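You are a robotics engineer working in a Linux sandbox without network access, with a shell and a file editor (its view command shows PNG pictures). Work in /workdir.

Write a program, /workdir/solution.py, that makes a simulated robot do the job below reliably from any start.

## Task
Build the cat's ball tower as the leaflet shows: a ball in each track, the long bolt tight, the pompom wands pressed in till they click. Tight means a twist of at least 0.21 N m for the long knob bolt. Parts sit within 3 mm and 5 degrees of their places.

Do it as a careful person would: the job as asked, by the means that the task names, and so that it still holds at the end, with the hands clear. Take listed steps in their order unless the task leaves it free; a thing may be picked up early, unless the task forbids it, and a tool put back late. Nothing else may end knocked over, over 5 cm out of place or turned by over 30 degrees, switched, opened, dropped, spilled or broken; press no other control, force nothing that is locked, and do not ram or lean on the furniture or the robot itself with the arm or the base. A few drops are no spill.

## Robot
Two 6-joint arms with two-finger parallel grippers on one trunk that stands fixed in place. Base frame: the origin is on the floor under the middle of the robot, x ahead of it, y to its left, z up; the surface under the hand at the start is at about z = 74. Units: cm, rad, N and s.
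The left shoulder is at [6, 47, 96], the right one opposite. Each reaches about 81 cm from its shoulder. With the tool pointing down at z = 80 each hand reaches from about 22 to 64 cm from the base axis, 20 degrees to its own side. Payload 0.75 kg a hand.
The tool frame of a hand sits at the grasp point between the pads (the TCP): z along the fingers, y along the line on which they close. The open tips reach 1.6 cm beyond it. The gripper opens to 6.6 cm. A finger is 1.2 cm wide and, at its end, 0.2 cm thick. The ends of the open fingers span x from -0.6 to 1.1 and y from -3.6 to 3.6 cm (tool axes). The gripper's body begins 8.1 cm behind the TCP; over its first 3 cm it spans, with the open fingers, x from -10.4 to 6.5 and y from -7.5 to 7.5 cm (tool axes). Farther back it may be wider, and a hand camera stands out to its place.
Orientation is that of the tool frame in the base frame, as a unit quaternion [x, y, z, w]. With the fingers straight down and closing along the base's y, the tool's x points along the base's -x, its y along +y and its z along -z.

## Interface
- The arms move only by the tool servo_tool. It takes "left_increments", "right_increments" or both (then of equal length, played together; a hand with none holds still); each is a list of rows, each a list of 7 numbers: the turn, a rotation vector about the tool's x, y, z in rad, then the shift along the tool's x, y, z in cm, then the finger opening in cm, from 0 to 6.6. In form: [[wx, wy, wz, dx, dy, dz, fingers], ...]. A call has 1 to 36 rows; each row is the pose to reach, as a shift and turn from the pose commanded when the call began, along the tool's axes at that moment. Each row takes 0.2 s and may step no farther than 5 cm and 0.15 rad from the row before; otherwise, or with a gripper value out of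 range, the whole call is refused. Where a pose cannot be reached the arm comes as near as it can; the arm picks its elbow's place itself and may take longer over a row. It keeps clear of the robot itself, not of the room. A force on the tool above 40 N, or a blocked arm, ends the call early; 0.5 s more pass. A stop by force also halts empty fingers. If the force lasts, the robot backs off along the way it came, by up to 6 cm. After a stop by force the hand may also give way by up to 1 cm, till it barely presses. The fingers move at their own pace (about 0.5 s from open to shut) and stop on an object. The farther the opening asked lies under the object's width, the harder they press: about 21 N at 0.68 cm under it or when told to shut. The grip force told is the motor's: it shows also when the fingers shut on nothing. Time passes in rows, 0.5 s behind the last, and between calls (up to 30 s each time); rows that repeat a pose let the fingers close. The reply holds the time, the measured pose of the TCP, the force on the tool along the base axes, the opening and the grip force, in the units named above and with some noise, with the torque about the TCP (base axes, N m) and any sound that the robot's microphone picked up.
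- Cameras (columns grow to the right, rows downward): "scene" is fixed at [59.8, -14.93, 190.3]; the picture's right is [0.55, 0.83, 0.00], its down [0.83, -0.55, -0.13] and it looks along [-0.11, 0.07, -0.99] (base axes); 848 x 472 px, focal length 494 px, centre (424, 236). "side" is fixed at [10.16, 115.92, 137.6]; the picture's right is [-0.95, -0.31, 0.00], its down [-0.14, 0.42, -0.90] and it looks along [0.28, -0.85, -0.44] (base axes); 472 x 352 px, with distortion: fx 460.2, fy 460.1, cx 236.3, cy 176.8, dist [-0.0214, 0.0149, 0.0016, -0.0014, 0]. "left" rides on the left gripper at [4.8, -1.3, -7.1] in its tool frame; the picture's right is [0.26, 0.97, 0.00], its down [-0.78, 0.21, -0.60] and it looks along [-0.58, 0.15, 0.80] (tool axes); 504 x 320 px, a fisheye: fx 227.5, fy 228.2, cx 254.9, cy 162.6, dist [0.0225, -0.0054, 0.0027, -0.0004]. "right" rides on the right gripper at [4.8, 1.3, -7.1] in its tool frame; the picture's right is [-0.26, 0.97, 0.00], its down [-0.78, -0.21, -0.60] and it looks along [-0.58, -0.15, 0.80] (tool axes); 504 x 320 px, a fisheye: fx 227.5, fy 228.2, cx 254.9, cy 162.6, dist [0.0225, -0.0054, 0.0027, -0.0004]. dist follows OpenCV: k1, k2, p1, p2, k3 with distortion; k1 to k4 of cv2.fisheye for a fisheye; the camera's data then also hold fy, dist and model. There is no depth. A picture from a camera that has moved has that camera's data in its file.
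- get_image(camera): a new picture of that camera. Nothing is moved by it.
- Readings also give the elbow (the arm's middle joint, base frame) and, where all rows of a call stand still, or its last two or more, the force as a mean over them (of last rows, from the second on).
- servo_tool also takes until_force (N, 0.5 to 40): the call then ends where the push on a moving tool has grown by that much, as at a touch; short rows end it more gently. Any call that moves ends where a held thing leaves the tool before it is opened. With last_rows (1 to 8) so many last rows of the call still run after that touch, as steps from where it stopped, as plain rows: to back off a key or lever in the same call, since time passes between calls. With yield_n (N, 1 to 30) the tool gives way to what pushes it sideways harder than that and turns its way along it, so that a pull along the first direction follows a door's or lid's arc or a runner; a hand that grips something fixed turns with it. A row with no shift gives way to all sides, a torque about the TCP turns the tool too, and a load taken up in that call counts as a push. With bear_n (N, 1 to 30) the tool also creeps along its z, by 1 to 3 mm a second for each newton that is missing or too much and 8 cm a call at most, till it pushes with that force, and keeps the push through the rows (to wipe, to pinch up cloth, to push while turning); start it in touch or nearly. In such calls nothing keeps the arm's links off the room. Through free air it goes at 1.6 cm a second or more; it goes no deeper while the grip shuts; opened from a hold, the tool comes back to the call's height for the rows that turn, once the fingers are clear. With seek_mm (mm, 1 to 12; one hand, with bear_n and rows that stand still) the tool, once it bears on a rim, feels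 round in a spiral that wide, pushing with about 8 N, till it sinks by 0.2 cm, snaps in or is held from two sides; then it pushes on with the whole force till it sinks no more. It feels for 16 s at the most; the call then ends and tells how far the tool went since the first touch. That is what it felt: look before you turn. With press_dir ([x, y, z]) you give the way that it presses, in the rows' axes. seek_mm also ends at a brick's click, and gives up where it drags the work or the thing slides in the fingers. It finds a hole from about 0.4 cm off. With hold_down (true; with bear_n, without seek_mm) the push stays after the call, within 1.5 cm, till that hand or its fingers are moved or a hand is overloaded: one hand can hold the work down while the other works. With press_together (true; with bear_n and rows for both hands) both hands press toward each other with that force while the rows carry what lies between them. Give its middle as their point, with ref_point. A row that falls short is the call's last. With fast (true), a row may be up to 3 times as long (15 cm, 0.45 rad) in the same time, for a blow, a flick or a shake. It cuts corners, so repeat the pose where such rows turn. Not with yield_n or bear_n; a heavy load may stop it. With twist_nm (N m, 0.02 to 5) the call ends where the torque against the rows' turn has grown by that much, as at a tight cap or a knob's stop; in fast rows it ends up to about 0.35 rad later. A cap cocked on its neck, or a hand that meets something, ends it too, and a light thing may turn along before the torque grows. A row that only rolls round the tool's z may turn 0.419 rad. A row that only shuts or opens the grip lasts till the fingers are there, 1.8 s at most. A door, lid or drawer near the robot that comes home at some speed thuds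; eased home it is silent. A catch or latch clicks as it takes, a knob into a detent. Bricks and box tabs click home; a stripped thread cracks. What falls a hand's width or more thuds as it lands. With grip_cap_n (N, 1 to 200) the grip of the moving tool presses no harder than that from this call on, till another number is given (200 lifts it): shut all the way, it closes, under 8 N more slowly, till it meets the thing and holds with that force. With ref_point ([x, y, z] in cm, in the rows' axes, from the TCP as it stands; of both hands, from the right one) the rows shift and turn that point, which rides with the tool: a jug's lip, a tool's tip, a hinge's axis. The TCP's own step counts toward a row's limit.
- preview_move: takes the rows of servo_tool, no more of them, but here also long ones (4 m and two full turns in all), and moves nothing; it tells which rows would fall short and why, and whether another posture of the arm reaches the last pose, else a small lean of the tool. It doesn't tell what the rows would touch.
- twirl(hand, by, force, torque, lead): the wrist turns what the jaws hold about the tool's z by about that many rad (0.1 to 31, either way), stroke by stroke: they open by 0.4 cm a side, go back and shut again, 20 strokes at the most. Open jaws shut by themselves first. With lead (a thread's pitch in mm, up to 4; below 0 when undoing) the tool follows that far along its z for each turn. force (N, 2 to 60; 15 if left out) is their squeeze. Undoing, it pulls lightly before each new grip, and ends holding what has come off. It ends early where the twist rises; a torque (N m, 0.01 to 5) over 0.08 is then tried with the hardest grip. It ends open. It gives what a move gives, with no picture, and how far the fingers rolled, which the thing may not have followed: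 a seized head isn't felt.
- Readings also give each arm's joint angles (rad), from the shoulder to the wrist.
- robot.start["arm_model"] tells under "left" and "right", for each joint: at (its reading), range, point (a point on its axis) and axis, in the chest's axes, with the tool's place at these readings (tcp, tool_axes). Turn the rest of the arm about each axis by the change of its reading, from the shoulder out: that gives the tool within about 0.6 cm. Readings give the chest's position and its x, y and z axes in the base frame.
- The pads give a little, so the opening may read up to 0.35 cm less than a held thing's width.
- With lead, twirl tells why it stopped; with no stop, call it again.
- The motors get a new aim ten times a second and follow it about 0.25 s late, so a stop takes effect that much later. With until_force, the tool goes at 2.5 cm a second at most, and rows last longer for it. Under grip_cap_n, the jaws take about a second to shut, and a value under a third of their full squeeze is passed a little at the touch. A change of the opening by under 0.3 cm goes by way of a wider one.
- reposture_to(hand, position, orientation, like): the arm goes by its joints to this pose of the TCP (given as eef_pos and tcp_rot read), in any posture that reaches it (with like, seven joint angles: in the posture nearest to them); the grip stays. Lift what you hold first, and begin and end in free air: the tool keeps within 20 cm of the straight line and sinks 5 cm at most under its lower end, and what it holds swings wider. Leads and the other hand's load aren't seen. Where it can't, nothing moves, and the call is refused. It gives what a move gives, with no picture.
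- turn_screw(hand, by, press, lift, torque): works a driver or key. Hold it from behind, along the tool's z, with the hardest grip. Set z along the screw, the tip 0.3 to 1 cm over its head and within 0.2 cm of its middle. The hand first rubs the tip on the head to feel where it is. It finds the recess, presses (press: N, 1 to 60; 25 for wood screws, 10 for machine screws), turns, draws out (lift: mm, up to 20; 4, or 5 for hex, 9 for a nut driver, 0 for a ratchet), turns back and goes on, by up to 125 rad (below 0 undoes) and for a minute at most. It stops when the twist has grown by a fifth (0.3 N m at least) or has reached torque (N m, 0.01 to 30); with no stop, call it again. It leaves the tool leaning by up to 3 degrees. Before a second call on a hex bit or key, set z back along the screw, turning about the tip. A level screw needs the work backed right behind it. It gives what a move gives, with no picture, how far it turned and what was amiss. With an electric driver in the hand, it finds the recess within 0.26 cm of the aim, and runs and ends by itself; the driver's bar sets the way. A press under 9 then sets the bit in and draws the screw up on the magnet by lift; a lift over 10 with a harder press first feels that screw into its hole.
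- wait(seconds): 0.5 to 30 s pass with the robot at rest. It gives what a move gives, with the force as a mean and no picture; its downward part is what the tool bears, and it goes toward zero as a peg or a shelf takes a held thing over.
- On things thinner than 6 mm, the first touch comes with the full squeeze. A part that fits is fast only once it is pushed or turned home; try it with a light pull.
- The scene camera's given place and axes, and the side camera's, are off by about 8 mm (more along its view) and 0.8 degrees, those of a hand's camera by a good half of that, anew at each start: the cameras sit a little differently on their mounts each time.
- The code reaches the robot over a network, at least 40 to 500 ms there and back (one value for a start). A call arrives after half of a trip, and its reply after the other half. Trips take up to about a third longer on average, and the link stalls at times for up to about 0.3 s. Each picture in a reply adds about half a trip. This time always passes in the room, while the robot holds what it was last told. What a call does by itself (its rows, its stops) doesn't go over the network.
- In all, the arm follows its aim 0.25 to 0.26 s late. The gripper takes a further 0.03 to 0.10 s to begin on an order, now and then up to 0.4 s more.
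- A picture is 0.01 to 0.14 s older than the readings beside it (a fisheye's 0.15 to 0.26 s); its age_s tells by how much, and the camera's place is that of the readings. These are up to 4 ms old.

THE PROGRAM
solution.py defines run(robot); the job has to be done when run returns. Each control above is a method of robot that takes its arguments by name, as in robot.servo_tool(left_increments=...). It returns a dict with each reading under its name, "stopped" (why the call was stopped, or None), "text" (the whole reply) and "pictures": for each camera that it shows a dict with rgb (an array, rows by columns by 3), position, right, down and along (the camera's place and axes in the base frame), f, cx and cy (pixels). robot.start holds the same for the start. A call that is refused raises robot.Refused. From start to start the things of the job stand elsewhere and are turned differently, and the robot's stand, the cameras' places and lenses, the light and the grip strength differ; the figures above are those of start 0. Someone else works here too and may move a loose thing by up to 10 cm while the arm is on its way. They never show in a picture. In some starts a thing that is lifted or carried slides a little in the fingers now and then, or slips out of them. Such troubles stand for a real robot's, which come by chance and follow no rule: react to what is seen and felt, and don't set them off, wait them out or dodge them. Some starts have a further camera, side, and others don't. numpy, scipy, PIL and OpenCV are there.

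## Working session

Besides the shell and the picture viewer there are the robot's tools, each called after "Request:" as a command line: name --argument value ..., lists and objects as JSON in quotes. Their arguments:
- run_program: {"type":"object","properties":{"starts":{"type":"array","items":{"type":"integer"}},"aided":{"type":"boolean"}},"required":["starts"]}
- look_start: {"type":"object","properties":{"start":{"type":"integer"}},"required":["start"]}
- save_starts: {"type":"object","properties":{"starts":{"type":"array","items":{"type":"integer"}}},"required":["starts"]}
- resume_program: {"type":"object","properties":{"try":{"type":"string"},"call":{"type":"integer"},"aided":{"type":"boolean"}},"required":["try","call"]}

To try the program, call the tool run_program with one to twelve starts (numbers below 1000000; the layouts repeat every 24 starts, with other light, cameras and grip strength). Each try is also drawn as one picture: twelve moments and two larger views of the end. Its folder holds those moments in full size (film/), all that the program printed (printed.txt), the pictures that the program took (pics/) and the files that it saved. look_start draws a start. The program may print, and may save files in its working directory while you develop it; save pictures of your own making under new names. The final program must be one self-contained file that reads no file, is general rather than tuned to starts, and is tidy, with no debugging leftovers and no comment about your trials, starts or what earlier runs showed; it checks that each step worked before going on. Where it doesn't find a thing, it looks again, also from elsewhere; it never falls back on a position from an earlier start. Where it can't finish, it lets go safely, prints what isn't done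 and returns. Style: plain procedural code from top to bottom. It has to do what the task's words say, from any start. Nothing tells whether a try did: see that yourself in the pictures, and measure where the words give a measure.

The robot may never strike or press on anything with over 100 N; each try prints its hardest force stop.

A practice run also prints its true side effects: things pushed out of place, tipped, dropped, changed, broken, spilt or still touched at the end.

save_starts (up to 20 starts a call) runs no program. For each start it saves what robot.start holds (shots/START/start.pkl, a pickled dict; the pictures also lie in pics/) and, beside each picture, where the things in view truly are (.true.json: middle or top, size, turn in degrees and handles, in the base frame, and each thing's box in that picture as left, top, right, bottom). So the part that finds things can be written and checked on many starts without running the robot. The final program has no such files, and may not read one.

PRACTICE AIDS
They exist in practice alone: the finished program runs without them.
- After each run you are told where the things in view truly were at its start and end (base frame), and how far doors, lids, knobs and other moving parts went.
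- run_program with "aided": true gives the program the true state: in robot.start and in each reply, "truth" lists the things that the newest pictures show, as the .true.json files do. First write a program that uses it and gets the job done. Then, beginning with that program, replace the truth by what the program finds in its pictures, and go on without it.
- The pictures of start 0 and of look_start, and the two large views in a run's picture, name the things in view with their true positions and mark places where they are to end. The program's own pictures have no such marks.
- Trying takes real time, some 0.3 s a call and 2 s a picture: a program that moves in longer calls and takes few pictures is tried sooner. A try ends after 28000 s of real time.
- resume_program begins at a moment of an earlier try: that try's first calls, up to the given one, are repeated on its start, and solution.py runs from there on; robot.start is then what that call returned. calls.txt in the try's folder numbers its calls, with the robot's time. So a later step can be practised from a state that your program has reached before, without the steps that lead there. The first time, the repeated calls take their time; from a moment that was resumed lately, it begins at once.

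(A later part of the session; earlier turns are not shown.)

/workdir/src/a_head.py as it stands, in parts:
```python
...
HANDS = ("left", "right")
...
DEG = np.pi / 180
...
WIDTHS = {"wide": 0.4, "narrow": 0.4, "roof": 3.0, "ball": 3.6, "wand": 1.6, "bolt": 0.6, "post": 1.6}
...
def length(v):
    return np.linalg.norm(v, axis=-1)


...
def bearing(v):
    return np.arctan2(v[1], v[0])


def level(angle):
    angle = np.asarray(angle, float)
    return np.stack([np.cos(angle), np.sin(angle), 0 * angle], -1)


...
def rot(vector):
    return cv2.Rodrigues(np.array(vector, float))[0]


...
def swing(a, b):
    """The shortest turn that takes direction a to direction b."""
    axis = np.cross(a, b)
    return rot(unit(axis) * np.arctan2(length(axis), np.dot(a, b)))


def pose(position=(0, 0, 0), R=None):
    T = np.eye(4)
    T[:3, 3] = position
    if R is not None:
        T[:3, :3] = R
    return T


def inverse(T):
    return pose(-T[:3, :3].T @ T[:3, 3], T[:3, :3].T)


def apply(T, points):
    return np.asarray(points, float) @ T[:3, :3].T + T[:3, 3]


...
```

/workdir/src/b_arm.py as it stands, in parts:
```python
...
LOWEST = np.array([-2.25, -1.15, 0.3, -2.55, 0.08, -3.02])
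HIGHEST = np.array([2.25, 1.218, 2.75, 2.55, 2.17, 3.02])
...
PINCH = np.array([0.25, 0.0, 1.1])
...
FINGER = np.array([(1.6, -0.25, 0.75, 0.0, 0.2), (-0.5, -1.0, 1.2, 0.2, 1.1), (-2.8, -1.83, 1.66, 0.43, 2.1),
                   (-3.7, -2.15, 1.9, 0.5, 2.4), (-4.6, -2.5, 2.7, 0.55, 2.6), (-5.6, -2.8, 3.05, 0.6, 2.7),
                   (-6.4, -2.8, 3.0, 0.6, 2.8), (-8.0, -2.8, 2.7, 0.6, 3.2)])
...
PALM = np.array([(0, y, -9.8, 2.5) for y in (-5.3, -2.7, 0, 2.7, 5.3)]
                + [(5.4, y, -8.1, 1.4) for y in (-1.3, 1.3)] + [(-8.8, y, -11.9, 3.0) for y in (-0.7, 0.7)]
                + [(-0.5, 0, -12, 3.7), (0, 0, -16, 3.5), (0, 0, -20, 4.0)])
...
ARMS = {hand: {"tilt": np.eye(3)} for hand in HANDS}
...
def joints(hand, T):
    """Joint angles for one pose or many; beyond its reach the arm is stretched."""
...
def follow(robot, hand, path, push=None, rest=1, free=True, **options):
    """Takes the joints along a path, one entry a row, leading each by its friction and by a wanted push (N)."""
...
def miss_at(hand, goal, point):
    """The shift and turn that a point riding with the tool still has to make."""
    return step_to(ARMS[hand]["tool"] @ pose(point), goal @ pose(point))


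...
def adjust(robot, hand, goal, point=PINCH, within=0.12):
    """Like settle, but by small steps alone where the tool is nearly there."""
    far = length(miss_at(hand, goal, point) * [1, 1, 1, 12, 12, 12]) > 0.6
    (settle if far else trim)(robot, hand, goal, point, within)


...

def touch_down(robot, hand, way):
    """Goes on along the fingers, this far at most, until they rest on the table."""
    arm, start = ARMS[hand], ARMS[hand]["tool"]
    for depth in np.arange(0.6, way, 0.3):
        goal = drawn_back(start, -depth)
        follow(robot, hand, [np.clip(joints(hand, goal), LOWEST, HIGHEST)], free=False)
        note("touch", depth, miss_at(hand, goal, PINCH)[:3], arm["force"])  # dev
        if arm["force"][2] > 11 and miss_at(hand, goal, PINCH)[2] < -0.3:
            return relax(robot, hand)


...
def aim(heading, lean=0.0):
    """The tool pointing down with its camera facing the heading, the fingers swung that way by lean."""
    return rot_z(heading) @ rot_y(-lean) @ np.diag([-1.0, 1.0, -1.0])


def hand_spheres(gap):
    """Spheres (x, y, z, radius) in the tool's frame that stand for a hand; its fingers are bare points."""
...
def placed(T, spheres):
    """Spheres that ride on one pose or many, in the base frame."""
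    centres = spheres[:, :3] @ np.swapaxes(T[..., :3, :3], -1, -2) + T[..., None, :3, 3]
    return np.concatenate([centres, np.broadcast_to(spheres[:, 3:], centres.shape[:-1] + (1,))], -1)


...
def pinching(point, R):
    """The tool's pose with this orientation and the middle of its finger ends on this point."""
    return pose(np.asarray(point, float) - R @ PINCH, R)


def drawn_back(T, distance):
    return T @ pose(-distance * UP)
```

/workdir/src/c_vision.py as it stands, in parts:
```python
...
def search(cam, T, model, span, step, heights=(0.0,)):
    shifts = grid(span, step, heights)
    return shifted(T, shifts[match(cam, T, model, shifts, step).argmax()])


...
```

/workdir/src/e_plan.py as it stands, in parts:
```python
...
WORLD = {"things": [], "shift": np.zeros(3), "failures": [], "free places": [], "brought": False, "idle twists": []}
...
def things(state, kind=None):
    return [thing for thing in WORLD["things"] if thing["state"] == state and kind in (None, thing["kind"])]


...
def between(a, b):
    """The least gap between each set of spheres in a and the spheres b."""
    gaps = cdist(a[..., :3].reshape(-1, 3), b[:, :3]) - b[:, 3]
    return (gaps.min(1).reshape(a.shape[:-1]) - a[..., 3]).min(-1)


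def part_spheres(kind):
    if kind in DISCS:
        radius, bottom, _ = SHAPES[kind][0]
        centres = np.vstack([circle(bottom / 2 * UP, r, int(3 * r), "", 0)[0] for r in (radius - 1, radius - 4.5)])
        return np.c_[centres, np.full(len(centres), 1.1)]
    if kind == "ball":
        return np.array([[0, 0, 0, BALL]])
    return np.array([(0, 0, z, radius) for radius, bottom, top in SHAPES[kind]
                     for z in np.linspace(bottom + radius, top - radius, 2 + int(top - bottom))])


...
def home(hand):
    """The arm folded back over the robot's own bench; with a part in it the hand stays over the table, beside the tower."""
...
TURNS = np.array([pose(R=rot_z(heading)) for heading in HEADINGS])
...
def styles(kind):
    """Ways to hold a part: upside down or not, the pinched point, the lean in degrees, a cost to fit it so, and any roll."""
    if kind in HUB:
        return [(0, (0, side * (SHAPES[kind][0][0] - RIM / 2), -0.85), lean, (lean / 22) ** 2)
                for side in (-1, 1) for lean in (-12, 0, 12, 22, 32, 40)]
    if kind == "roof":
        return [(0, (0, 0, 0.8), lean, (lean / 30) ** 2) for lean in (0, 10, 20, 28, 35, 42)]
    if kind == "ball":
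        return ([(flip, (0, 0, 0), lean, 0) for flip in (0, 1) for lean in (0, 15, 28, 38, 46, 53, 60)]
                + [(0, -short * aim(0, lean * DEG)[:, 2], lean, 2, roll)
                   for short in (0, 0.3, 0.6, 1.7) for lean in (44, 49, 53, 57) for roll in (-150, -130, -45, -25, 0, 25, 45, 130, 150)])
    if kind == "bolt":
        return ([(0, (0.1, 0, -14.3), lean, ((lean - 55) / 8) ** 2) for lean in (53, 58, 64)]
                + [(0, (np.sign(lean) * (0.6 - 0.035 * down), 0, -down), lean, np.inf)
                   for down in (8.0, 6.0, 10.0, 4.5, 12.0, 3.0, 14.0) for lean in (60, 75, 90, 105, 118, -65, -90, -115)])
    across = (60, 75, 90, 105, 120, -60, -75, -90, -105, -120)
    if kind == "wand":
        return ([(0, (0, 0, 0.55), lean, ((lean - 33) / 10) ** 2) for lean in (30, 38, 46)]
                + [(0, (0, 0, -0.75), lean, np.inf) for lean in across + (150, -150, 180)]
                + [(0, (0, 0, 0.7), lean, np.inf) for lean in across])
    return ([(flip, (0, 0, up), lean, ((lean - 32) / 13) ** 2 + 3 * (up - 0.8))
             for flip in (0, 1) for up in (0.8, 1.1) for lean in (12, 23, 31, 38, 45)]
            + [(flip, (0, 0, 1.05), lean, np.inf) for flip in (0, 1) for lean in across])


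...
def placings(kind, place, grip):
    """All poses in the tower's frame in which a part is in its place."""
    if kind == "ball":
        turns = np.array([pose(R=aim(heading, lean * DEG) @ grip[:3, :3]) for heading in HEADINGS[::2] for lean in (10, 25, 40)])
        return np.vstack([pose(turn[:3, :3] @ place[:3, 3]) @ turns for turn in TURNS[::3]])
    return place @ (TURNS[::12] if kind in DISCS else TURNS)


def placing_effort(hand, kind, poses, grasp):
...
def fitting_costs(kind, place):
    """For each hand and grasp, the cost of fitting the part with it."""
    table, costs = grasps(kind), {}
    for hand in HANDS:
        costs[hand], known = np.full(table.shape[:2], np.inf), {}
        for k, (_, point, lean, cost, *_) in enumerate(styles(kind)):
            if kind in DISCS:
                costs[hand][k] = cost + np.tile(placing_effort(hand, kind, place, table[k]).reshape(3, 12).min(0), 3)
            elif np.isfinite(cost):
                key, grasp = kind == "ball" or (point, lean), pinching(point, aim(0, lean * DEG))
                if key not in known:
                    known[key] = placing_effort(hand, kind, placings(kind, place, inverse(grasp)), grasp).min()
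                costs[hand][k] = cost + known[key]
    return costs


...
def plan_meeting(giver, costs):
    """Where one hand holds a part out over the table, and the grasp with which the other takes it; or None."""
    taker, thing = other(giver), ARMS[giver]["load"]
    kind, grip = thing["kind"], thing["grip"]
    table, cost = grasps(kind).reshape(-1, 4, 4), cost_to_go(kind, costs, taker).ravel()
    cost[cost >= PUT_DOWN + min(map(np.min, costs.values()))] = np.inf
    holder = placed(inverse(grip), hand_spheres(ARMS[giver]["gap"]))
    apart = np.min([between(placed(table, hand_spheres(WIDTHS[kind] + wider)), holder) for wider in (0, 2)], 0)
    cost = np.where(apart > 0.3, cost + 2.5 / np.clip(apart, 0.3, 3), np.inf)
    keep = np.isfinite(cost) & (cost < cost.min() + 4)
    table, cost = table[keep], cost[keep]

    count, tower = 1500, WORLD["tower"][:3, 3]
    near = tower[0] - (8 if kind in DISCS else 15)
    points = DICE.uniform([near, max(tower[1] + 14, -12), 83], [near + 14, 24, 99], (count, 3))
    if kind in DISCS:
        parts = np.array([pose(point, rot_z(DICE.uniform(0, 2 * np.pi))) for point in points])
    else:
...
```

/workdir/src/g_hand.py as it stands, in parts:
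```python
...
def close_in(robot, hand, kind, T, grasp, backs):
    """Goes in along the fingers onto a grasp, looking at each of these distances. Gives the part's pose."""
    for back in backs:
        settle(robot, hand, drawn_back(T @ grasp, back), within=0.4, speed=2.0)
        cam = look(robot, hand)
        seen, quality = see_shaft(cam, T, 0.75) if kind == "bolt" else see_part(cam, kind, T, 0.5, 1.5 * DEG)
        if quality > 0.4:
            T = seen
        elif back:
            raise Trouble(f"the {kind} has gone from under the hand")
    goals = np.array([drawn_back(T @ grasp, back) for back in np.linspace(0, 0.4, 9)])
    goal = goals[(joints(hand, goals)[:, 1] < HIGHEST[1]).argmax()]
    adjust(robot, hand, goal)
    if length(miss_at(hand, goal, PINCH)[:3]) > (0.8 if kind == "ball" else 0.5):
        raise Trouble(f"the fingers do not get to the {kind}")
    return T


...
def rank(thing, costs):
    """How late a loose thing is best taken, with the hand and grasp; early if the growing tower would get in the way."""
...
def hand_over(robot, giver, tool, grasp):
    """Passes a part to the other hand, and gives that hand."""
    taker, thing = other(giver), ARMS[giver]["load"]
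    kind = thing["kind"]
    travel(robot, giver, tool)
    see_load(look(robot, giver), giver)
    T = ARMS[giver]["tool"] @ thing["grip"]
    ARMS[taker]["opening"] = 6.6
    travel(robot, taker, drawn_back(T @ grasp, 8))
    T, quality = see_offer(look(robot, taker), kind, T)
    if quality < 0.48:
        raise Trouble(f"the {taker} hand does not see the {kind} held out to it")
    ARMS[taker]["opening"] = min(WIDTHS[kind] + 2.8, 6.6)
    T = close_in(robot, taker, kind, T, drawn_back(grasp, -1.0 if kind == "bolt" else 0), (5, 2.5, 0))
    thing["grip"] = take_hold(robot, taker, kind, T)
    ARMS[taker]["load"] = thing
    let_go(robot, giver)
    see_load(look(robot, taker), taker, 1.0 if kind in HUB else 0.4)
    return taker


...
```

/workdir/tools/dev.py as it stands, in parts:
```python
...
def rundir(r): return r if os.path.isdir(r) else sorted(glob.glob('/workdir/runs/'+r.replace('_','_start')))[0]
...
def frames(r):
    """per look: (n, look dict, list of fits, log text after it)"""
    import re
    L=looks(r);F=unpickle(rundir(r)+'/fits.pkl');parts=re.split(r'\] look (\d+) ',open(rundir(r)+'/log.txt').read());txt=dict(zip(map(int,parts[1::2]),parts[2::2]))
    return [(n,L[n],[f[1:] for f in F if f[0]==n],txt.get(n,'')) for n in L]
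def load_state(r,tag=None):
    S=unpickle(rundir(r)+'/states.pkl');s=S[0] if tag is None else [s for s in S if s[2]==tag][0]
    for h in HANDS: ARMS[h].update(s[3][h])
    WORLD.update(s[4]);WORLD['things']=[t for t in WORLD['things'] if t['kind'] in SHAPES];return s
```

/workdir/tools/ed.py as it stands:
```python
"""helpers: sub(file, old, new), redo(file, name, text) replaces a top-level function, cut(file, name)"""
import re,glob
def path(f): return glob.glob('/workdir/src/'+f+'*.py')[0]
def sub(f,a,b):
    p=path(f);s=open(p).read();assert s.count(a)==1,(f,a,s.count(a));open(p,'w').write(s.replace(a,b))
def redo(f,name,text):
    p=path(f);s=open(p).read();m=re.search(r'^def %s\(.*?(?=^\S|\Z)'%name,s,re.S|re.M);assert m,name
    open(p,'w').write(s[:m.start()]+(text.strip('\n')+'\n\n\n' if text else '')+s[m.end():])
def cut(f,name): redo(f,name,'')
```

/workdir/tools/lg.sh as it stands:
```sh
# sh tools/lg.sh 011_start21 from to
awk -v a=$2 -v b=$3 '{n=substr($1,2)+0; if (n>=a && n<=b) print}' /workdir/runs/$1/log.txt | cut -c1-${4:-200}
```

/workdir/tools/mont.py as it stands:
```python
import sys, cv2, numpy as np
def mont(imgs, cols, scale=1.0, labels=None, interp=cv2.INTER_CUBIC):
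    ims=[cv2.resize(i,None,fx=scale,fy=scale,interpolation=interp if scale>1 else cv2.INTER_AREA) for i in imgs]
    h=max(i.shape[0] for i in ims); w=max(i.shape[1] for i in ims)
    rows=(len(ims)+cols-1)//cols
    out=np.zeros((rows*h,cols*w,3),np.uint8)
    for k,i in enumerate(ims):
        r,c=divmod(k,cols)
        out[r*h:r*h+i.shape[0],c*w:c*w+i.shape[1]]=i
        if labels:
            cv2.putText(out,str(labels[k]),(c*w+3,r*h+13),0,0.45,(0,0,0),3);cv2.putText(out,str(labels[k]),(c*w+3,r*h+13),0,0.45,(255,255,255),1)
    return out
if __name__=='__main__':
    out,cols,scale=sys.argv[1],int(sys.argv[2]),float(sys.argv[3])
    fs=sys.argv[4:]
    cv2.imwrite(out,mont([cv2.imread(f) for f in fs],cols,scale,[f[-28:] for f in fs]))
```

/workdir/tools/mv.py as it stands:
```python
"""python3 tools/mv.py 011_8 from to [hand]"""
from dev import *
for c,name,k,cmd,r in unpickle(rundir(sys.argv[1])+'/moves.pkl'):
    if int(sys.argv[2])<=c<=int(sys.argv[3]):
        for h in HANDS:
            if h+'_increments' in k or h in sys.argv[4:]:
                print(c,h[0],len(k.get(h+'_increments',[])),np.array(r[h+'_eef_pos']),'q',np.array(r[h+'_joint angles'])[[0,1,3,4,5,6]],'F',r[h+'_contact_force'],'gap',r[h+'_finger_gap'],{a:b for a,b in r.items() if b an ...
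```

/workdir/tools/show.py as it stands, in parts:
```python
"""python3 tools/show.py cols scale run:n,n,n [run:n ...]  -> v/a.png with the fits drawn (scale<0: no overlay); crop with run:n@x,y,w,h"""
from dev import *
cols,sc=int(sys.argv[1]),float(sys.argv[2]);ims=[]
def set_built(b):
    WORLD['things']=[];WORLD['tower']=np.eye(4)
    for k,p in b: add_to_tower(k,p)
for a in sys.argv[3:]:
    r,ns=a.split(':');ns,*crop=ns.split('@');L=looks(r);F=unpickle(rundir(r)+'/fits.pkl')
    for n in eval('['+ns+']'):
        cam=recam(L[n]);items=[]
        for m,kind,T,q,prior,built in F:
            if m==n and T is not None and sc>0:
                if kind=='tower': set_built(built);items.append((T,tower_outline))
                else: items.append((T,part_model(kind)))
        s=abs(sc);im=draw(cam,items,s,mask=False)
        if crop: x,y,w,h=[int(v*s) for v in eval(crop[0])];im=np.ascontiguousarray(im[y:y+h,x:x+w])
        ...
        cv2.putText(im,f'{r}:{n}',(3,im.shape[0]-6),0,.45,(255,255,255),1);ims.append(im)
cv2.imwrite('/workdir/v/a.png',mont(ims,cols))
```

```bash
cd /workdir && sh tools/lg.sh 015_start49 857 879 130 | grep "pick\|grip\|meeting\|placing"; sh tools/lg.sh 015_start49 1011 1200 130 | grep "pick\|  grip\|meeting\|placing\|TROUBLE\|STATE" | head -30; n=$(grep "look " runs/015_start49/log.txt | grep "^\[\(931\|938\|974\|978\|998\|1005\) " | awk '{print $4}' | paste -sd,); python3 tools/show.py 4 0.9 015_49:$n@70,20,360,260 015_49:151,152@70,20,360,260; python3 tools/mv.py 015_49 932 937;  python3 tools/mv.py 015_49 534 546
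```

```text
[869 1382s]   grip [-0.01 -0.    0.46] [-0.68 -0.01 -0.73]
[870 1389s] placing inf
[870 1389s] meeting 13.87 [39.68 16.73 88.37]
[872 1392s]   grip [-0.   -0.01  0.47] [-0.68 -0.02 -0.74]
[1016 1639s] pick wand right [ 41.68 -52.72  76.45] 6.02 lean 46.0 z 0.55 
[1027 1656s]   grip [-0.08 -0.19  0.38] [-0.71  0.01 -0.7 ]
[1027 1656s] placing 1.28
[1030 1666s]   grip [-0.1  -0.24  0.34] [-0.73 -0.01 -0.68]
[1032 1669s]   grip [-0.1  -0.24  0.34] [-0.73 -0.01 -0.68]
[1046 1680s]   grip [-0.1  -0.24  0.34] [-0.73 -0.01 -0.68]
[1051 1687s] STATE 17
[1053 1691s] pick wand right [ 34.75 -37.93  76.56] 2.33 lean 30.0 z 0.55 
[1064 1707s]   grip [ 0.04 -0.05  0.45] [-0.5   0.   -0.87]
[1064 1707s] placing 0.85
[1066 1713s]   grip [ 0.06 -0.07  0.44] [-0.51 -0.   -0.86]
[1068 1716s]   grip [ 0.05 -0.05  0.44] [-0.52 -0.   -0.86]
[1071 1719s]   grip [ 0.05 -0.05  0.44] [-0.51 -0.   -0.86]
[1079 1725s]   grip [ 0.06 -0.06  0.45] [-0.53 -0.01 -0.85]
[1084 1731s] STATE 18
[1086 1736s] pick wand right [ 39.88 -23.98  75.38] 5.9 lean 90.0 z -0.75 lying
[1100 1753s]   grip [-0.14  0.02 -0.65] [-1.   -0.02  0.01]
[1100 1753s] meeting 9.8 [39.01 13.85 89.3 ]
[1102 1758s]   grip [-0.16  0.01 -0.66] [-1.   -0.02  0.01]
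[1121 1778s] TROUBLE the fingers do not get to the wand 
[1126 1791s] meeting 9.84 [41.83 13.07 88.65]
[1128 1798s]   grip [-0.15  0.   -0.66] [-1.   -0.01  0.01]
[1150 1825s]   grip [-0.4   0.06  0.69] [-0.61  0.02 -0.79]
[1151 1829s] placing 0.63
[1154 1838s]   grip [-0.02  0.22  1.59] [-0.76 -0.01 -0.64]
[1157 1843s]   grip [-0.04  0.3   2.01] [-0.79 -0.01 -0.61]
[1160 1846s]   grip [-0.05  0.33  2.02] [-0.79 -0.01 -0.61]
[1172 1856s]   grip [-0.07  0.39  2.04] [-0.81 -0.   -0.59]
[1178 1867s] STATE end
932 l 5 [44.27 15.7  92.47] q [ 0.4   0.5   1.5   0.84  1.24 -0.27] F [7.3, 9.3, 10.7] gap 4.38 {}
933 l 4 [44.16 15.61 92.11] q [ 0.4   0.51  1.51  0.84  1.24 -0.27] F [10.0, 10.7, 10.6] gap 4.35 {}
934 l 1 [44.02 15.51 91.78] q [ 0.4   0.52  1.51  0.85  1.24 -0.28] F [12.1, 16.8, 10.2] gap 4.29 {}
935 l 1 [43.8  15.48 91.41] q [ 0.4   0.53  1.51  0.86  1.25 -0.28] F [8.8, 26.0, 9.3] gap 4.22 {}
936 l 1 [43.86 15.37 91.36] q [ 0.4   0.53  1.51  0.88  1.25 -0.3 ] F [15.4, 25.9, 7.1] gap 4.19 {}
937 l 1 [43.75 15.45 91.3 ] q [ 0.39  0.54  1.51  0.89  1.26 -0.31] F [12.1, 28.7, 4.5] gap 4.16 {}
534 l 1 [64.83 11.1  77.21] q [0.52 1.14 0.74 0.14 0.71 2.18] F [-18.9, 11.0, 4.9] gap 1.34 {}
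535 l 1 [64.87 11.12 77.17] q [0.52 1.14 0.74 0.13 0.7  2.18] F [0.5, -1.6, 3.3] gap 1.34 {}
536 l 1 [64.89 11.13 77.16] q [0.52 1.14 0.74 0.13 0.7  2.18] F [-6.0, 2.2, 4.1] gap 1.34 {}
537 l 1 [64.82 11.15 77.15] q [0.52 1.14 0.73 0.13 0.72 2.17] F [-18.2, 8.6, 5.9] gap 1.34 {}
538 l 2 [65.24 10.96 77.  ] q [0.52 1.17 0.68 0.13 0.73 2.18] F [-21.1, 12.2, 5.8] gap 1.34 {}
539 l 2 [65.38 10.78 76.81] q [0.52 1.18 0.66 0.13 0.73 2.18] F [-20.0, 11.7, 5.5] gap 1.34 {}
540 l 2 [65.41 10.54 76.6 ] q [0.53 1.2  0.64 0.12 0.74 2.19] F [-21.4, 12.6, 4.5] gap 1.34 {}
541 l 2 [65.55 10.48 76.51] q [0.53 1.21 0.62 0.13 0.75 2.19] F [-14.6, 8.0, 5.4] gap 1.34 {}
542 l 2 [65.94 10.46 77.01] q [0.52 1.22 0.6  0.13 0.75 2.19] F [-22.8, 12.5, 3.1] gap 1.34 {}
543 l 2 [66.37 10.15 78.17] q [0.53 1.22 0.55 0.12 0.78 2.2 ] F [-12.4, 7.4, 3.0] gap 1.34 {}
544 l 2 [66.64  9.87 78.77] q [0.53 1.22 0.53 0.12 0.78 2.19] F [-5.4, 3.2, -5.0] gap 1.34 {}
545 l 2 [66.67  9.85 78.86] q [0.53 1.22 0.54 0.12 0.78 2.19] F [13.2, -7.0, -4.3] gap 1.15 {}
546 l 2 [66.67  9.85 78.93] q [0.53 1.22 0.53 0.12 0.78 2.19] F [-1.6, 1.7, -5.0] gap 0.0 {}
```

View /workdir/v/a.png

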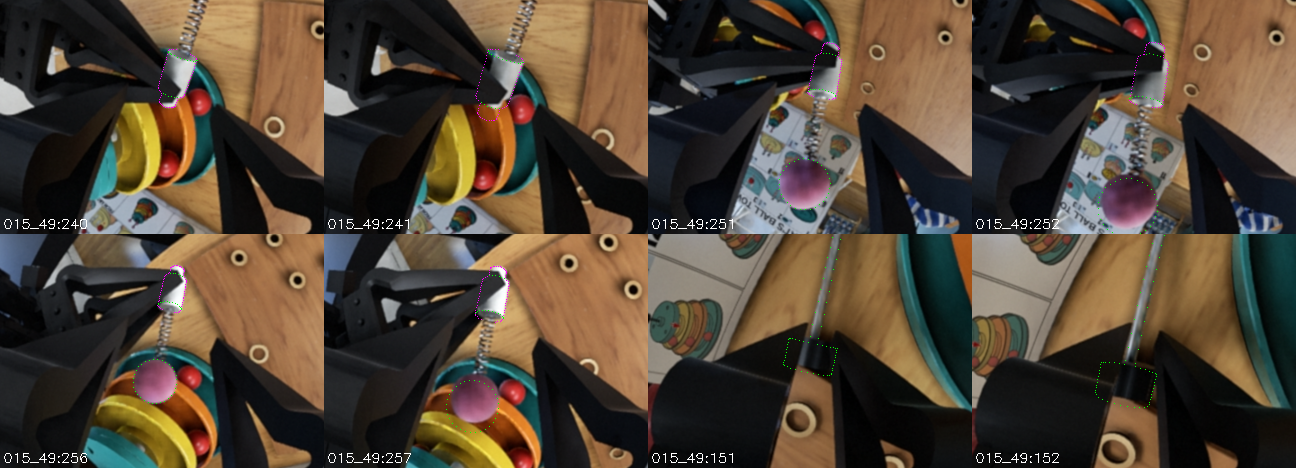

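```bash
cd /workdir && cat > tools/ho.py <<'E'
from dev import *
import re
def dense(gap):
    heights=np.arange(1.6,-8,-.3)
    x0,x1,y0,y1=(np.interp(-heights,-FINGER[:,0],c) for c in FINGER.T[1:])
    return np.vstack([np.stack([x0+(x1-x0)*a,side*(gap/2+y0+(y1-y0)*b),heights,0*x0],1) for side in(-1,1) for a in np.linspace(0,1,9) for b in np.linspace(0,1,4)])
for r in sys.argv[1:]:
    txt=open(rundir(r)+'/log.txt').read();FR={f[0]:f for f in frames(r)};out=[]
    for part in txt.split('] meeting ')[1:]:
        end=re.search(r'gap \w+ (\S+)|TROUBLE',part);head=part[:end.start()]
        ns=list(map(int,re.findall(r'look (\d+) ',head)))
        if len(ns)<3 or not FR[ns[0]][2]: continue
        g=FR[ns[0]];kind,Tg=g[2][-1][:2]
        t=FR[ns[min(3,len(ns)-1)] if len(ns)>4 else ns[2]];back=2.5 if len(ns)>4 else 5
        A=inverse(Tg)@g[1]['tool']
        Tt=t[2][-1][1];S=pose(Tt[:3,3],swing(Tg[:3,2],Tt[:3,2])@Tg[:3,:3]) if kind!='ball' else pose(Tt[:3,3],Tg[:3,:3])
        B=inverse(S)@drawn_back(t[1]['tool'],-back)
        fa,fb,pa,pb=placed(A,dense(g[1]['gap'])),placed(B,dense(t[1]['gap'])),placed(A,PALM),placed(B,PALM)
        D=cdist(fa[:,:3],fb[:,:3]);i,j=np.unravel_index(D.argmin(),D.shape)
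        ok=end.group(1) and float(end.group(1))>.1
        print(r[-2:],g[1]['call'],kind,'ok ' if ok else 'BAD','trims',head.count('trim'),'ang',round(np.arccos(A[:3,2]@B[:3,2])/DEG),'ff %.1f (z %.1f %.1f) fp %.1f pf %.1f pp %.1f'%(D.min(),dense(1)[i,2],dense(1)[j,2],between(fa,pb),between(pa,fb),between(pa,pb)),'giver dir in taker',(inverse(B)@A)[:3,2]) if kind=='wand' or not ok or head.count('trim')>4 else out.append('%d/%.1f/%.1f'%(np.arccos(A[:3,2]@B[:3,2])/DEG,D.min(),between(pa,pb)))
    print('   ',*out)
E
python3 tools/ho.py runs/015_*
```

```text
49 838 wand ok  trims 7 ang 111 ff 1.5 (z -0.2 1.6) fp 7.3 pf 6.6 pp 8.4 giver dir in taker [-0.63 -0.69 -0.35]
49 856 wand ok  trims 4 ang 118 ff 0.7 (z -0.5 1.3) fp 8.1 pf 6.5 pp 9.5 giver dir in taker [-0.26 -0.85 -0.47]
49 872 wand ok  trims 6 ang 111 ff 1.3 (z -0.2 1.6) fp 7.2 pf 6.6 pp 8.4 giver dir in taker [-0.63 -0.68 -0.36]
49 890 wand ok  trims 4 ang 118 ff 1.1 (z -0.8 1.6) fp 8.2 pf 6.2 pp 9.6 giver dir in taker [-0.29  0.84 -0.46]
49 925 wand BAD trims 10 ang 90 ff 0.1 (z -2.3 -1.4) fp 5.2 pf 3.3 pp 3.2 giver dir in taker [-0.18  0.98 -0.01]
49 968 wand BAD trims 8 ang 98 ff 0.0 (z -2.0 0.4) fp 5.9 pf 5.1 pp 6.3 giver dir in taker [ 0.11  0.98 -0.14]
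49 994 wand BAD trims 5 ang 70 ff 0.0 (z -1.7 0.4) fp 2.5 pf 1.6 pp -0.7 giver dir in taker [0.55 0.76 0.34]
49 1102 wand BAD trims 10 ang 97 ff 0.1 (z -2.0 -0.2) fp 6.0 pf 5.4 pp 5.6 giver dir in taker [ 0.13  0.98 -0.12]
49 1128 wand ok  trims 10 ang 97 ff 0.0 (z -1.7 0.7) fp 5.9 pf 5.2 pp 5.4 giver dir in taker [ 0.14 -0.98 -0.11]
   
51 483 post ok  trims 5 ang 125 ff 1.8 (z 1.6 1.6) fp 9.3 pf 7.2 pp 11.4 giver dir in taker [-0.4  -0.71 -0.58]
51 536 post ok  trims 7 ang 140 ff 1.7 (z 1.6 1.6) fp 9.1 pf 8.2 pp 13.6 giver dir in taker [-0.51  0.4  -0.76]
    0/7.8/3.0 86/0.4/3.2 140/1.4/12.8
52 203 wide ok  trims 6 ang 1 ff 10.6 (z -7.7 -7.7) fp 8.8 pf 7.2 pp 4.2 giver dir in taker [-0.02 -0.01  1.  ]
52 465 post ok  trims 5 ang 124 ff 1.7 (z 0.1 1.6) fp 9.2 pf 7.3 pp 11.3 giver dir in taker [-0.33 -0.76 -0.56]
    120/1.8/11.0
53 423 post ok  trims 5 ang 145 ff 1.4 (z 1.6 1.6) fp 9.1 pf 8.7 pp 14.2 giver dir in taker [-0.54 -0.19 -0.82]
    10/8.2/3.0
56 144 wide ok  trims 5 ang 12 ff 10.6 (z -7.7 -7.7) fp 7.9 pf 7.4 pp 4.1 giver dir in taker [ 0.2  -0.01  0.98]
56 315 post BAD trims 10 ang 91 ff 0.6 (z -1.7 1.0) fp 6.7 pf 5.2 pp 4.2 giver dir in taker [-0.01 -1.   -0.02]
56 342 post ok  trims 5 ang 91 ff 0.4 (z -2.0 1.0) fp 6.6 pf 4.9 pp 4.1 giver dir in taker [ 0.02 -1.   -0.02]
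56 547 post ok  trims 5 ang 118 ff 1.4 (z 1.6 1.6) fp 8.8 pf 7.3 pp 10.0 giver dir in taker [-0.67  0.57 -0.48]
    144/1.9/14.1 113/1.4/9.0
57 236 wide ok  trims 5 ang 0 ff 6.6 (z -7.7 -7.7) fp 6.4 pf 4.5 pp 2.6 giver dir in taker [-0. -0.  1.]
57 590 post ok  trims 6 ang 148 ff 1.5 (z 1.6 1.6) fp 9.1 pf 8.7 pp 14.6 giver dir in taker [-0.49  0.21 -0.85]
    74/1.1/1.5 146/1.4/14.0 131/2.0/12.6
60 210 wide ok  trims 5 ang 11 ff 8.6 (z -7.7 -7.7) fp 6.6 pf 6.6 pp 3.3 giver dir in taker [ 0.19 -0.01  0.98]
60 419 post ok  trims 5 ang 142 ff 1.6 (z 1.6 1.6) fp 9.4 pf 8.9 pp 14.0 giver dir in taker [-0.57  0.24 -0.79]
    144/1.9/14.1
61 293 post ok  trims 5 ang 139 ff 1.7 (z 1.6 1.6) fp 8.6 pf 8.6 pp 13.0 giver dir in taker [-0.61  0.24 -0.76]
61 407 post ok  trims 5 ang 127 ff 1.8 (z 0.1 1.6) fp 9.3 pf 7.4 pp 11.9 giver dir in taker [-0.37 -0.7  -0.61]
61 463 post ok  trims 6 ang 104 ff 1.3 (z -0.8 1.6) fp 8.5 pf 5.2 pp 7.4 giver dir in taker [-0.13 -0.96 -0.24]
    0/8.5/3.4
64 154 wide ok  trims 5 ang 12 ff 11.6 (z -7.7 -7.7) fp 8.8 pf 7.4 pp 4.2 giver dir in taker [ 0.21 -0.02  0.98]
64 490 post ok  trims 5 ang 133 ff 1.8 (z 1.6 1.6) fp 9.0 pf 7.9 pp 12.8 giver dir in taker [-0.52 -0.52 -0.68]
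    146/1.8/14.2 119/2.5/8.4 138/1.5/13.4
66 162 wide ok  trims 6 ang 1 ff 9.1 (z -7.7 -7.7) fp 7.9 pf 6.2 pp 3.6 giver dir in taker [ 0.   -0.02  1.  ]
66 457 post ok  trims 5 ang 127 ff 1.6 (z -0.2 1.6) fp 8.8 pf 7.0 pp 11.4 giver dir in taker [-0.39  0.7  -0.6 ]
    145/1.9/14.3
69 137 post ok  trims 5 ang 109 ff 0.8 (z -1.1 1.6) fp 8.3 pf 5.4 pp 7.8 giver dir in taker [-0.03 -0.95 -0.32]
69 211 wide ok  trims 7 ang 11 ff 9.0 (z -7.7 -7.7) fp 7.0 pf 6.4 pp 3.1 giver dir in taker [ 0.2  -0.01  0.98]
69 268 post ok  trims 6 ang 139 ff 1.8 (z 1.6 1.6) fp 8.6 pf 8.5 pp 12.9 giver dir in taker [-0.61  0.23 -0.76]
69 571 post ok  trims 7 ang 93 ff 0.4 (z -2.0 1.0) fp 6.6 pf 5.1 pp 4.2 giver dir in taker [-0.01 -1.   -0.05]
69 632 post ok  trims 5 ang 115 ff 1.5 (z -0.5 1.6) fp 8.7 pf 6.2 pp 9.3 giver dir in taker [-0.26 -0.86 -0.43]
    126/1.6/12.0 130/1.9/12.4
70 182 wide ok  trims 6 ang 1 ff 11.7 (z -7.7 -7.7) fp 8.8 pf 7.5 pp 4.2 giver dir in taker [-0.   -0.02  1.  ]
70 396 post ok  trims 5 ang 140 ff 1.9 (z 1.6 1.6) fp 9.0 pf 8.8 pp 13.3 giver dir in taker [-0.6   0.23 -0.77]
70 445 post ok  trims 7 ang 91 ff 0.8 (z -1.7 1.6) fp 6.7 pf 3.3 pp 4.7 giver dir in taker [-0.01  1.   -0.02]
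70 507 post ok  trims 5 ang 110 ff 1.4 (z -1.1 1.6) fp 9.0 pf 5.5 pp 8.3 giver dir in taker [-0.02 -0.94 -0.35]
   
```

```bash
cd /workdir && sh tools/lg.sh 015_start49 824 838 130 | grep "pick\|rank\|placing\|  grip"; cat > tools/t.py <<'E'
import sys; sys.path.insert(0,'tools')
from ed import *
sub('b','''def touch_down(robot, hand, way):''','''def stretched(hand, T, most):
    """The pose, leant outward about the finger ends as little as it takes to keep the shoulder off its stop."""
    point = apply(T, PINCH)
    axis = level(bearing(point - ARMS[hand]["shoulder"]) - np.pi / 2)
    poses = np.array([pinching(point, rot(lean * axis) @ T[:3, :3]) for lean in np.linspace(0, most, 25)])
    return poses[np.maximum(joints(hand, poses)[:, 1], HIGHEST[1] - 0.003).argmin()]


def touch_down(robot, hand, way):''')
sub('b','''        goal = drawn_back(start, -depth)
        follow(robot, hand, [np.clip(joints(hand, goal), LOWEST, HIGHEST)], free=False)
''','''        goal = stretched(hand, drawn_back(start, -depth), 15 * DEG)
        if joints(hand, goal)[1] > HIGHEST[1]:
            break
        follow(robot, hand, [np.clip(joints(hand, goal), LOWEST, HIGHEST)], free=False)
''')
sub('g','''    goals = np.array([drawn_back(T @ grasp, back) for back in np.linspace(0, 0.4, 9)])
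    goal = goals[(joints(hand, goals)[:, 1] < HIGHEST[1]).argmax()]
    adjust(robot, hand, goal)
    if length(miss_at(hand, goal, PINCH)[:3]) > (0.8 if kind == "ball" else 0.5):
''','''    goals = np.array([drawn_back(stretched(hand, T @ grasp, 3 * DEG), back) for back in np.linspace(0, 0.4, 9)])
    goal = goals[np.maximum(joints(hand, goals)[:, 1], HIGHEST[1]).argmin()]
    adjust(robot, hand, goal)
    beyond_tips = kind == "ball" and (inverse(ARMS[hand]["tool"]) @ T)[2, 3] > FINGER[0, 0] + 0.2
    if beyond_tips or length(miss_at(hand, goal, PINCH)[:3]) > (0.8 if kind == "ball" else 0.5):
''')
sub('g','''    ARMS[taker]["opening"] = min(WIDTHS[kind] + 2.8, 6.6)
''','''    ARMS[taker]["opening"] = WIDTHS[kind] + (1.8 if kind in ("post", "wand") else 2.8)
''')
sub('e','''for wider in (0, 2)], 0)''','''for wider in (0, 1.2, 1.8, 2.5)], 0)''')
sub('e','''cost + 2.5 / np.clip(apart, 0.3, 3), np.inf)''','''cost + 3.5 / np.clip(apart, 0.3, 3), np.inf)''')
sub('e','''(cost < cost.min() + 4)''','''(cost < cost.min() + 5)''')
sub('e','''for lean in (30, 38, 46)]''','''for lean in (30, 38, 46, 52)]''')
sub('e','''                key, grasp = kind == "ball" or (point, lean), pinching(point, aim(0, lean * DEG))
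                if key not in known:
                    known[key] = placing_effort(hand, kind, placings(kind, place, inverse(grasp)), grasp).min()
''','''                key = kind == "ball" or (point, lean)
                if key not in known:
                    # The part may come to sit a little steeper in the fingers than planned, which costs reach.
                    planned, steeper = (pinching(point, aim(0, (lean - less) * DEG)) for less in (0, 5))
                    planned, steeper = (placing_effort(hand, kind, placings(kind, place, inverse(grasp)), grasp).min()
                                        for grasp in (planned, steeper))
                    known[key] = planned + 6 * np.isinf(steeper)
''')
E
python3 tools/t.py; cat > tools/t.py <<'E'
from dev import *
note=lambda *a: print(*a,end=' ')
s=load_state('015_49',16)
for h in HANDS: ARMS[h]['tool']=home(h)
kind,place=WORLD['steps'][16];t=time.time();costs=fitting_costs(kind,place);print({h:costs[h].min(1)[:4] for h in HANDS},time.time()-t)
for th in things('loose','wand'):
    x=rank(th,costs);print(th['T'][:3,3],x[0],x[1],np.arccos(-x[3][2,2])/DEG)
for giver,pt,lean in (('right',-.75,90),('right',-.75,75),('right',-.75,-90),('left',-.75,90),('left',-.75,120),('left',.55,38),('right',.55,30),('left',.7,90)):
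    th=dict(kind='wand',state='held',T=np.eye(4),grip=inverse(pinching((0,0,pt),aim(0,lean*DEG))));ARMS[giver].update(load=th,gap=1.44)
    t=time.time();m=plan_meeting(giver,costs);ARMS[giver]['load']=None
    print(giver,pt,lean,m and (round(np.arccos(m[1][:3,2]@inverse(th['grip'])[:3,2])/DEG),apply(m[1],PINCH)[2].round(1),between(placed(m[1],hand_spheres(3.4)),placed(inverse(th['grip']),hand_spheres(1.44))).round(1)),round(time.time()-t,1))
E
python3 tools/t.py | sed 's/np.float64//g'
```

```text
[826 1320s] pick wand right [ 54.73 -22.04  76.55] 5.28 lean 46.0 z 0.55 
[836 1335s]   grip [-0.    0.08  0.49] [-0.68 -0.01 -0.73]
[836 1335s] placing inf
[838 1343s]   grip [-0.01  0.08  0.49] [-0.69 -0.01 -0.72]
{'left': array([7.71, 0.99, 2.57, 4.67]), 'right': array([ inf,  inf, 9.09, 5.87])} 0.06915593147277832
[ 41.27 -52.82  76.45] 1.671561471368257 right 51.99999999999999
[ 54.73 -22.04  76.55] 1.4838394059192135 right 51.99999999999999
[ 34.32 -37.69  76.56] 2.2925429439393383 right 51.99999999999999
right -0.75 90 None 0.8
right -0.75 75 (90, (-0.8), (0.3)) 0.6
right -0.75 -90 (90, (0.7), (0.5)) 0.6
left -0.75 90 None 0.9
left -0.75 120 (115, (0.5), (0.5)) 0.9
left 0.55 38 (113, (-0.7), (1.2)) 1.1
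right 0.55 30 (116, (-0.8), (1.2)) 0.8
left 0.7 90 (90, (-0.8), (0.5)) 0.9
```

```bash
cd /workdir && cat > tools/t.py <<'E'
from dev import *
np.set_printoptions(precision=1)
for gl,gz in ((90,-.75),(105,-.75),(120,-.75),(75,-.75)):
    holder=placed(pinching((0,0,gz),aim(0,gl*DEG)),hand_spheres(1.44))
    for z,lean in ((.55,30),(.55,46),(.75,38),(.75,52)):
        table=TURNS[:19]@pinching((0,0,z),aim(0,lean*DEG))
        print(gl,z,lean,np.min([between(placed(table,hand_spheres(1.6+w)),holder) for w in (0,1.2,1.8,2.5)],0)[7:])
E
python3 tools/t.py
```

```text
90 0.55 30 [0.3 0.1 0.  0.2 0.1 0.2 0.2 0.1 0.  0.  0.1 0.2]
90 0.55 46 [0.2 0.2 0.2 0.2 0.2 0.1 0.2 0.  0.1 0.1 0.1 0.1]
90 0.75 38 [0.1 0.1 0.1 0.2 0.1 0.3 0.  0.1 0.1 0.2 0.1 0.2]
90 0.75 52 [0.1 0.2 0.2 0.2 0.1 0.2 0.1 0.1 0.1 0.1 0.1 0.2]
105 0.55 30 [0.1 0.4 0.4 0.2 0.2 0.2 0.1 0.1 0.1 0.1 0.  0.2]
105 0.55 46 [0.2 0.3 0.4 0.1 0.2 0.2 0.2 0.2 0.  0.  0.1 0.2]
105 0.75 38 [0.3 0.5 0.5 0.3 0.2 0.1 0.2 0.2 0.1 0.1 0.2 0.3]
105 0.75 52 [0.2 0.5 0.5 0.3 0.3 0.1 0.2 0.1 0.1 0.2 0.2 0.2]
120 0.55 30 [0.5 0.6 0.6 0.5 0.3 0.2 0.2 0.1 0.1 0.2 0.2 0.1]
120 0.55 46 [0.4 0.6 0.6 0.5 0.4 0.3 0.2 0.2 0.1 0.1 0.1 0.2]
120 0.75 38 [0.6 0.7 0.7 0.7 0.5 0.4 0.4 0.3 0.2 0.2 0.1 0.2]
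120 0.75 52 [0.5 0.7 0.7 0.6 0.6 0.5 0.4 0.3 0.2 0.1 0.2 0.3]
75 0.55 30 [-1.1  0.   0.1  0.1  0.1  0.1  0.1  0.1  0.2  0.2  0.1  0.1]
75 0.55 46 [0.1 0.1 0.2 0.2 0.2 0.2 0.2 0.2 0.2 0.1 0.1 0.1]
75 0.75 38 [-0.4  0.1  0.1  0.2  0.1  0.1  0.1  0.1  0.2  0.2  0.1  0.1]
75 0.75 52 [0.1 0.2 0.2 0.2 0.1 0.1 0.1 0.1 0.1 0.1 0.2 0.2]
```

```bash
cd /workdir && cat > tools/t.py <<'E'
import sys; sys.path.insert(0,'tools')
from ed import *
sub('e','''def part_spheres(kind):''','''def from_fingers(tools, points, narrowest, widest):
    """How far points stay from the fingers of each tool, at all openings between two."""
    x, y, z = np.moveaxis((points - tools[:, None, :3, 3]) @ tools[:, :3, :3], -1, 0)
    x0, x1, y0, y1 = (np.interp(-z, -FINGER[:, 0], column) for column in FINGER.T[1:])
    return np.max([x0 - x, x - x1, narrowest / 2 + y0 - abs(y), abs(y) - widest / 2 - y1, z - FINGER[0, 0], -8 - z], 0).min(1)


def part_spheres(kind):''')
sub('e','''    apart = np.min([between(placed(table, hand_spheres(WIDTHS[kind] + wider)), holder) for wider in (0, 1.2, 1.8, 2.5)], 0)
''','''    openings = WIDTHS[kind], WIDTHS[kind] + 2.2
    apart = np.min([between(placed(table, hand_spheres(opening)), holder) for opening in openings]
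                   + [from_fingers(table, holder[:, :3], *openings)], 0)
''')
sub('e','''[(0, (0, 0, -0.75), lean, np.inf) for lean in across + (150, -150, 180)]''','''[(0, (0, 0, -0.9), lean, np.inf) for lean in (108, 120, 135, 150, -108, -120, -135, -150)]''')
E
python3 tools/t.py; cat > tools/t.py <<'E'
from dev import *
np.set_printoptions(precision=1)
for gl in (108,120,135,150,-108,-120,-135):
    holder=placed(pinching((0,0,-.9),aim(0,gl*DEG)),hand_spheres(1.44));o=[]
    for z,lean in ((.55,30),(.55,38),(.55,46),(.55,52)):
        table=TURNS@pinching((0,0,z),aim(0,lean*DEG))
        o.append(np.min([between(placed(table,hand_spheres(1.6+w)),holder) for w in (0,2.2)]+[from_fingers(table,holder[:,:3],1.6,3.8)],0).max())
    print(gl,np.array(o))
note=lambda *a: print(*a,end=' ')
s=load_state('015_49',17)
for h in HANDS: ARMS[h]['tool']=home(h)
for st,kind,cases in ((17,'wand',(('right',-.9,108),('right',-.9,135),('left',-.9,108),('left',-.9,120),('left',-.9,-120),('left',.55,38),('right',.55,30),('left',.7,90))),(12,'post',(('left',.8,12),('left',.8,31),('left',1.1,45),('left',1.05,60),('left',1.05,90),('left',1.05,-90),('left',1.05,120)))):
  s=load_state('015_49' if kind=='wand' else '015_61',st)
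  for h in HANDS: ARMS[h]['tool']=home(h)
  costs=fitting_costs(*WORLD['steps'][st])
  for giver,pt,lean in cases:
    th=dict(kind=kind,state='held',T=np.eye(4),grip=inverse(pinching((0,0,pt),aim(0,lean*DEG))));ARMS[giver].update(load=th,gap=1.44)
    t=time.time();m=plan_meeting(giver,costs);ARMS[giver]['load']=None
    print(kind,giver,pt,lean,m and (round(np.arccos(m[1][:3,2]@inverse(th['grip'])[:3,2])/DEG),apply(m[1],PINCH)[2].round(1),round(np.arccos(-m[1][2,2])/DEG),from_fingers(m[1][None],placed(inverse(th['grip']),hand_spheres(1.44))[:,:3],1.6,3.4).round(1)),round(time.time()-t,1))
E
python3 tools/t.py | sed 's/np.float64//g'
```

```text
108 [0.5 0.5 0.5 0.5]
120 [0.6 0.6 0.6 0.5]
135 [0.6 0.7 0.7 0.6]
150 [0.6 0.6 0.6 0.6]
-108 [0.5 0.5 0.5 0.5]
-120 [0.6 0.6 0.6 0.6]
-135 [0.7 0.7 0.7 0.7]
wand right -0.9 108 None 0.5
wand right -0.9 135 None 0.3
wand left -0.9 108 (98, (0.6), 38, array([0.5])) 0.7
wand left -0.9 120 (113, (0.6), 38, array([0.6])) 0.7
wand left -0.9 -120 (116, (0.6), 30, array([0.6])) 0.8
wand left 0.55 38 None 0.6
wand right 0.55 30 (116, (-0.9), 120, array([0.6])) 0.4
wand left 0.7 90 None 0.6
post left 0.8 12 (138, (-1.1), 142, array([0.9])) 1.0
post left 0.8 31 (125, (-1.1), 142, array([0.8])) 0.8
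post left 1.1 45 (127, (-0.8), 149, array([0.8])) 1.0
post left 1.05 60 (120, (-1.1), 149, array([0.9])) 0.9
post left 1.05 90 (90, (-1.1), 149, array([0.9])) 1.0
post left 1.05 -90 (113, (-1.1), 157, array([0.8])) 0.8
post left 1.05 120 (91, (-1.1), 149, array([0.5])) 0.8
```

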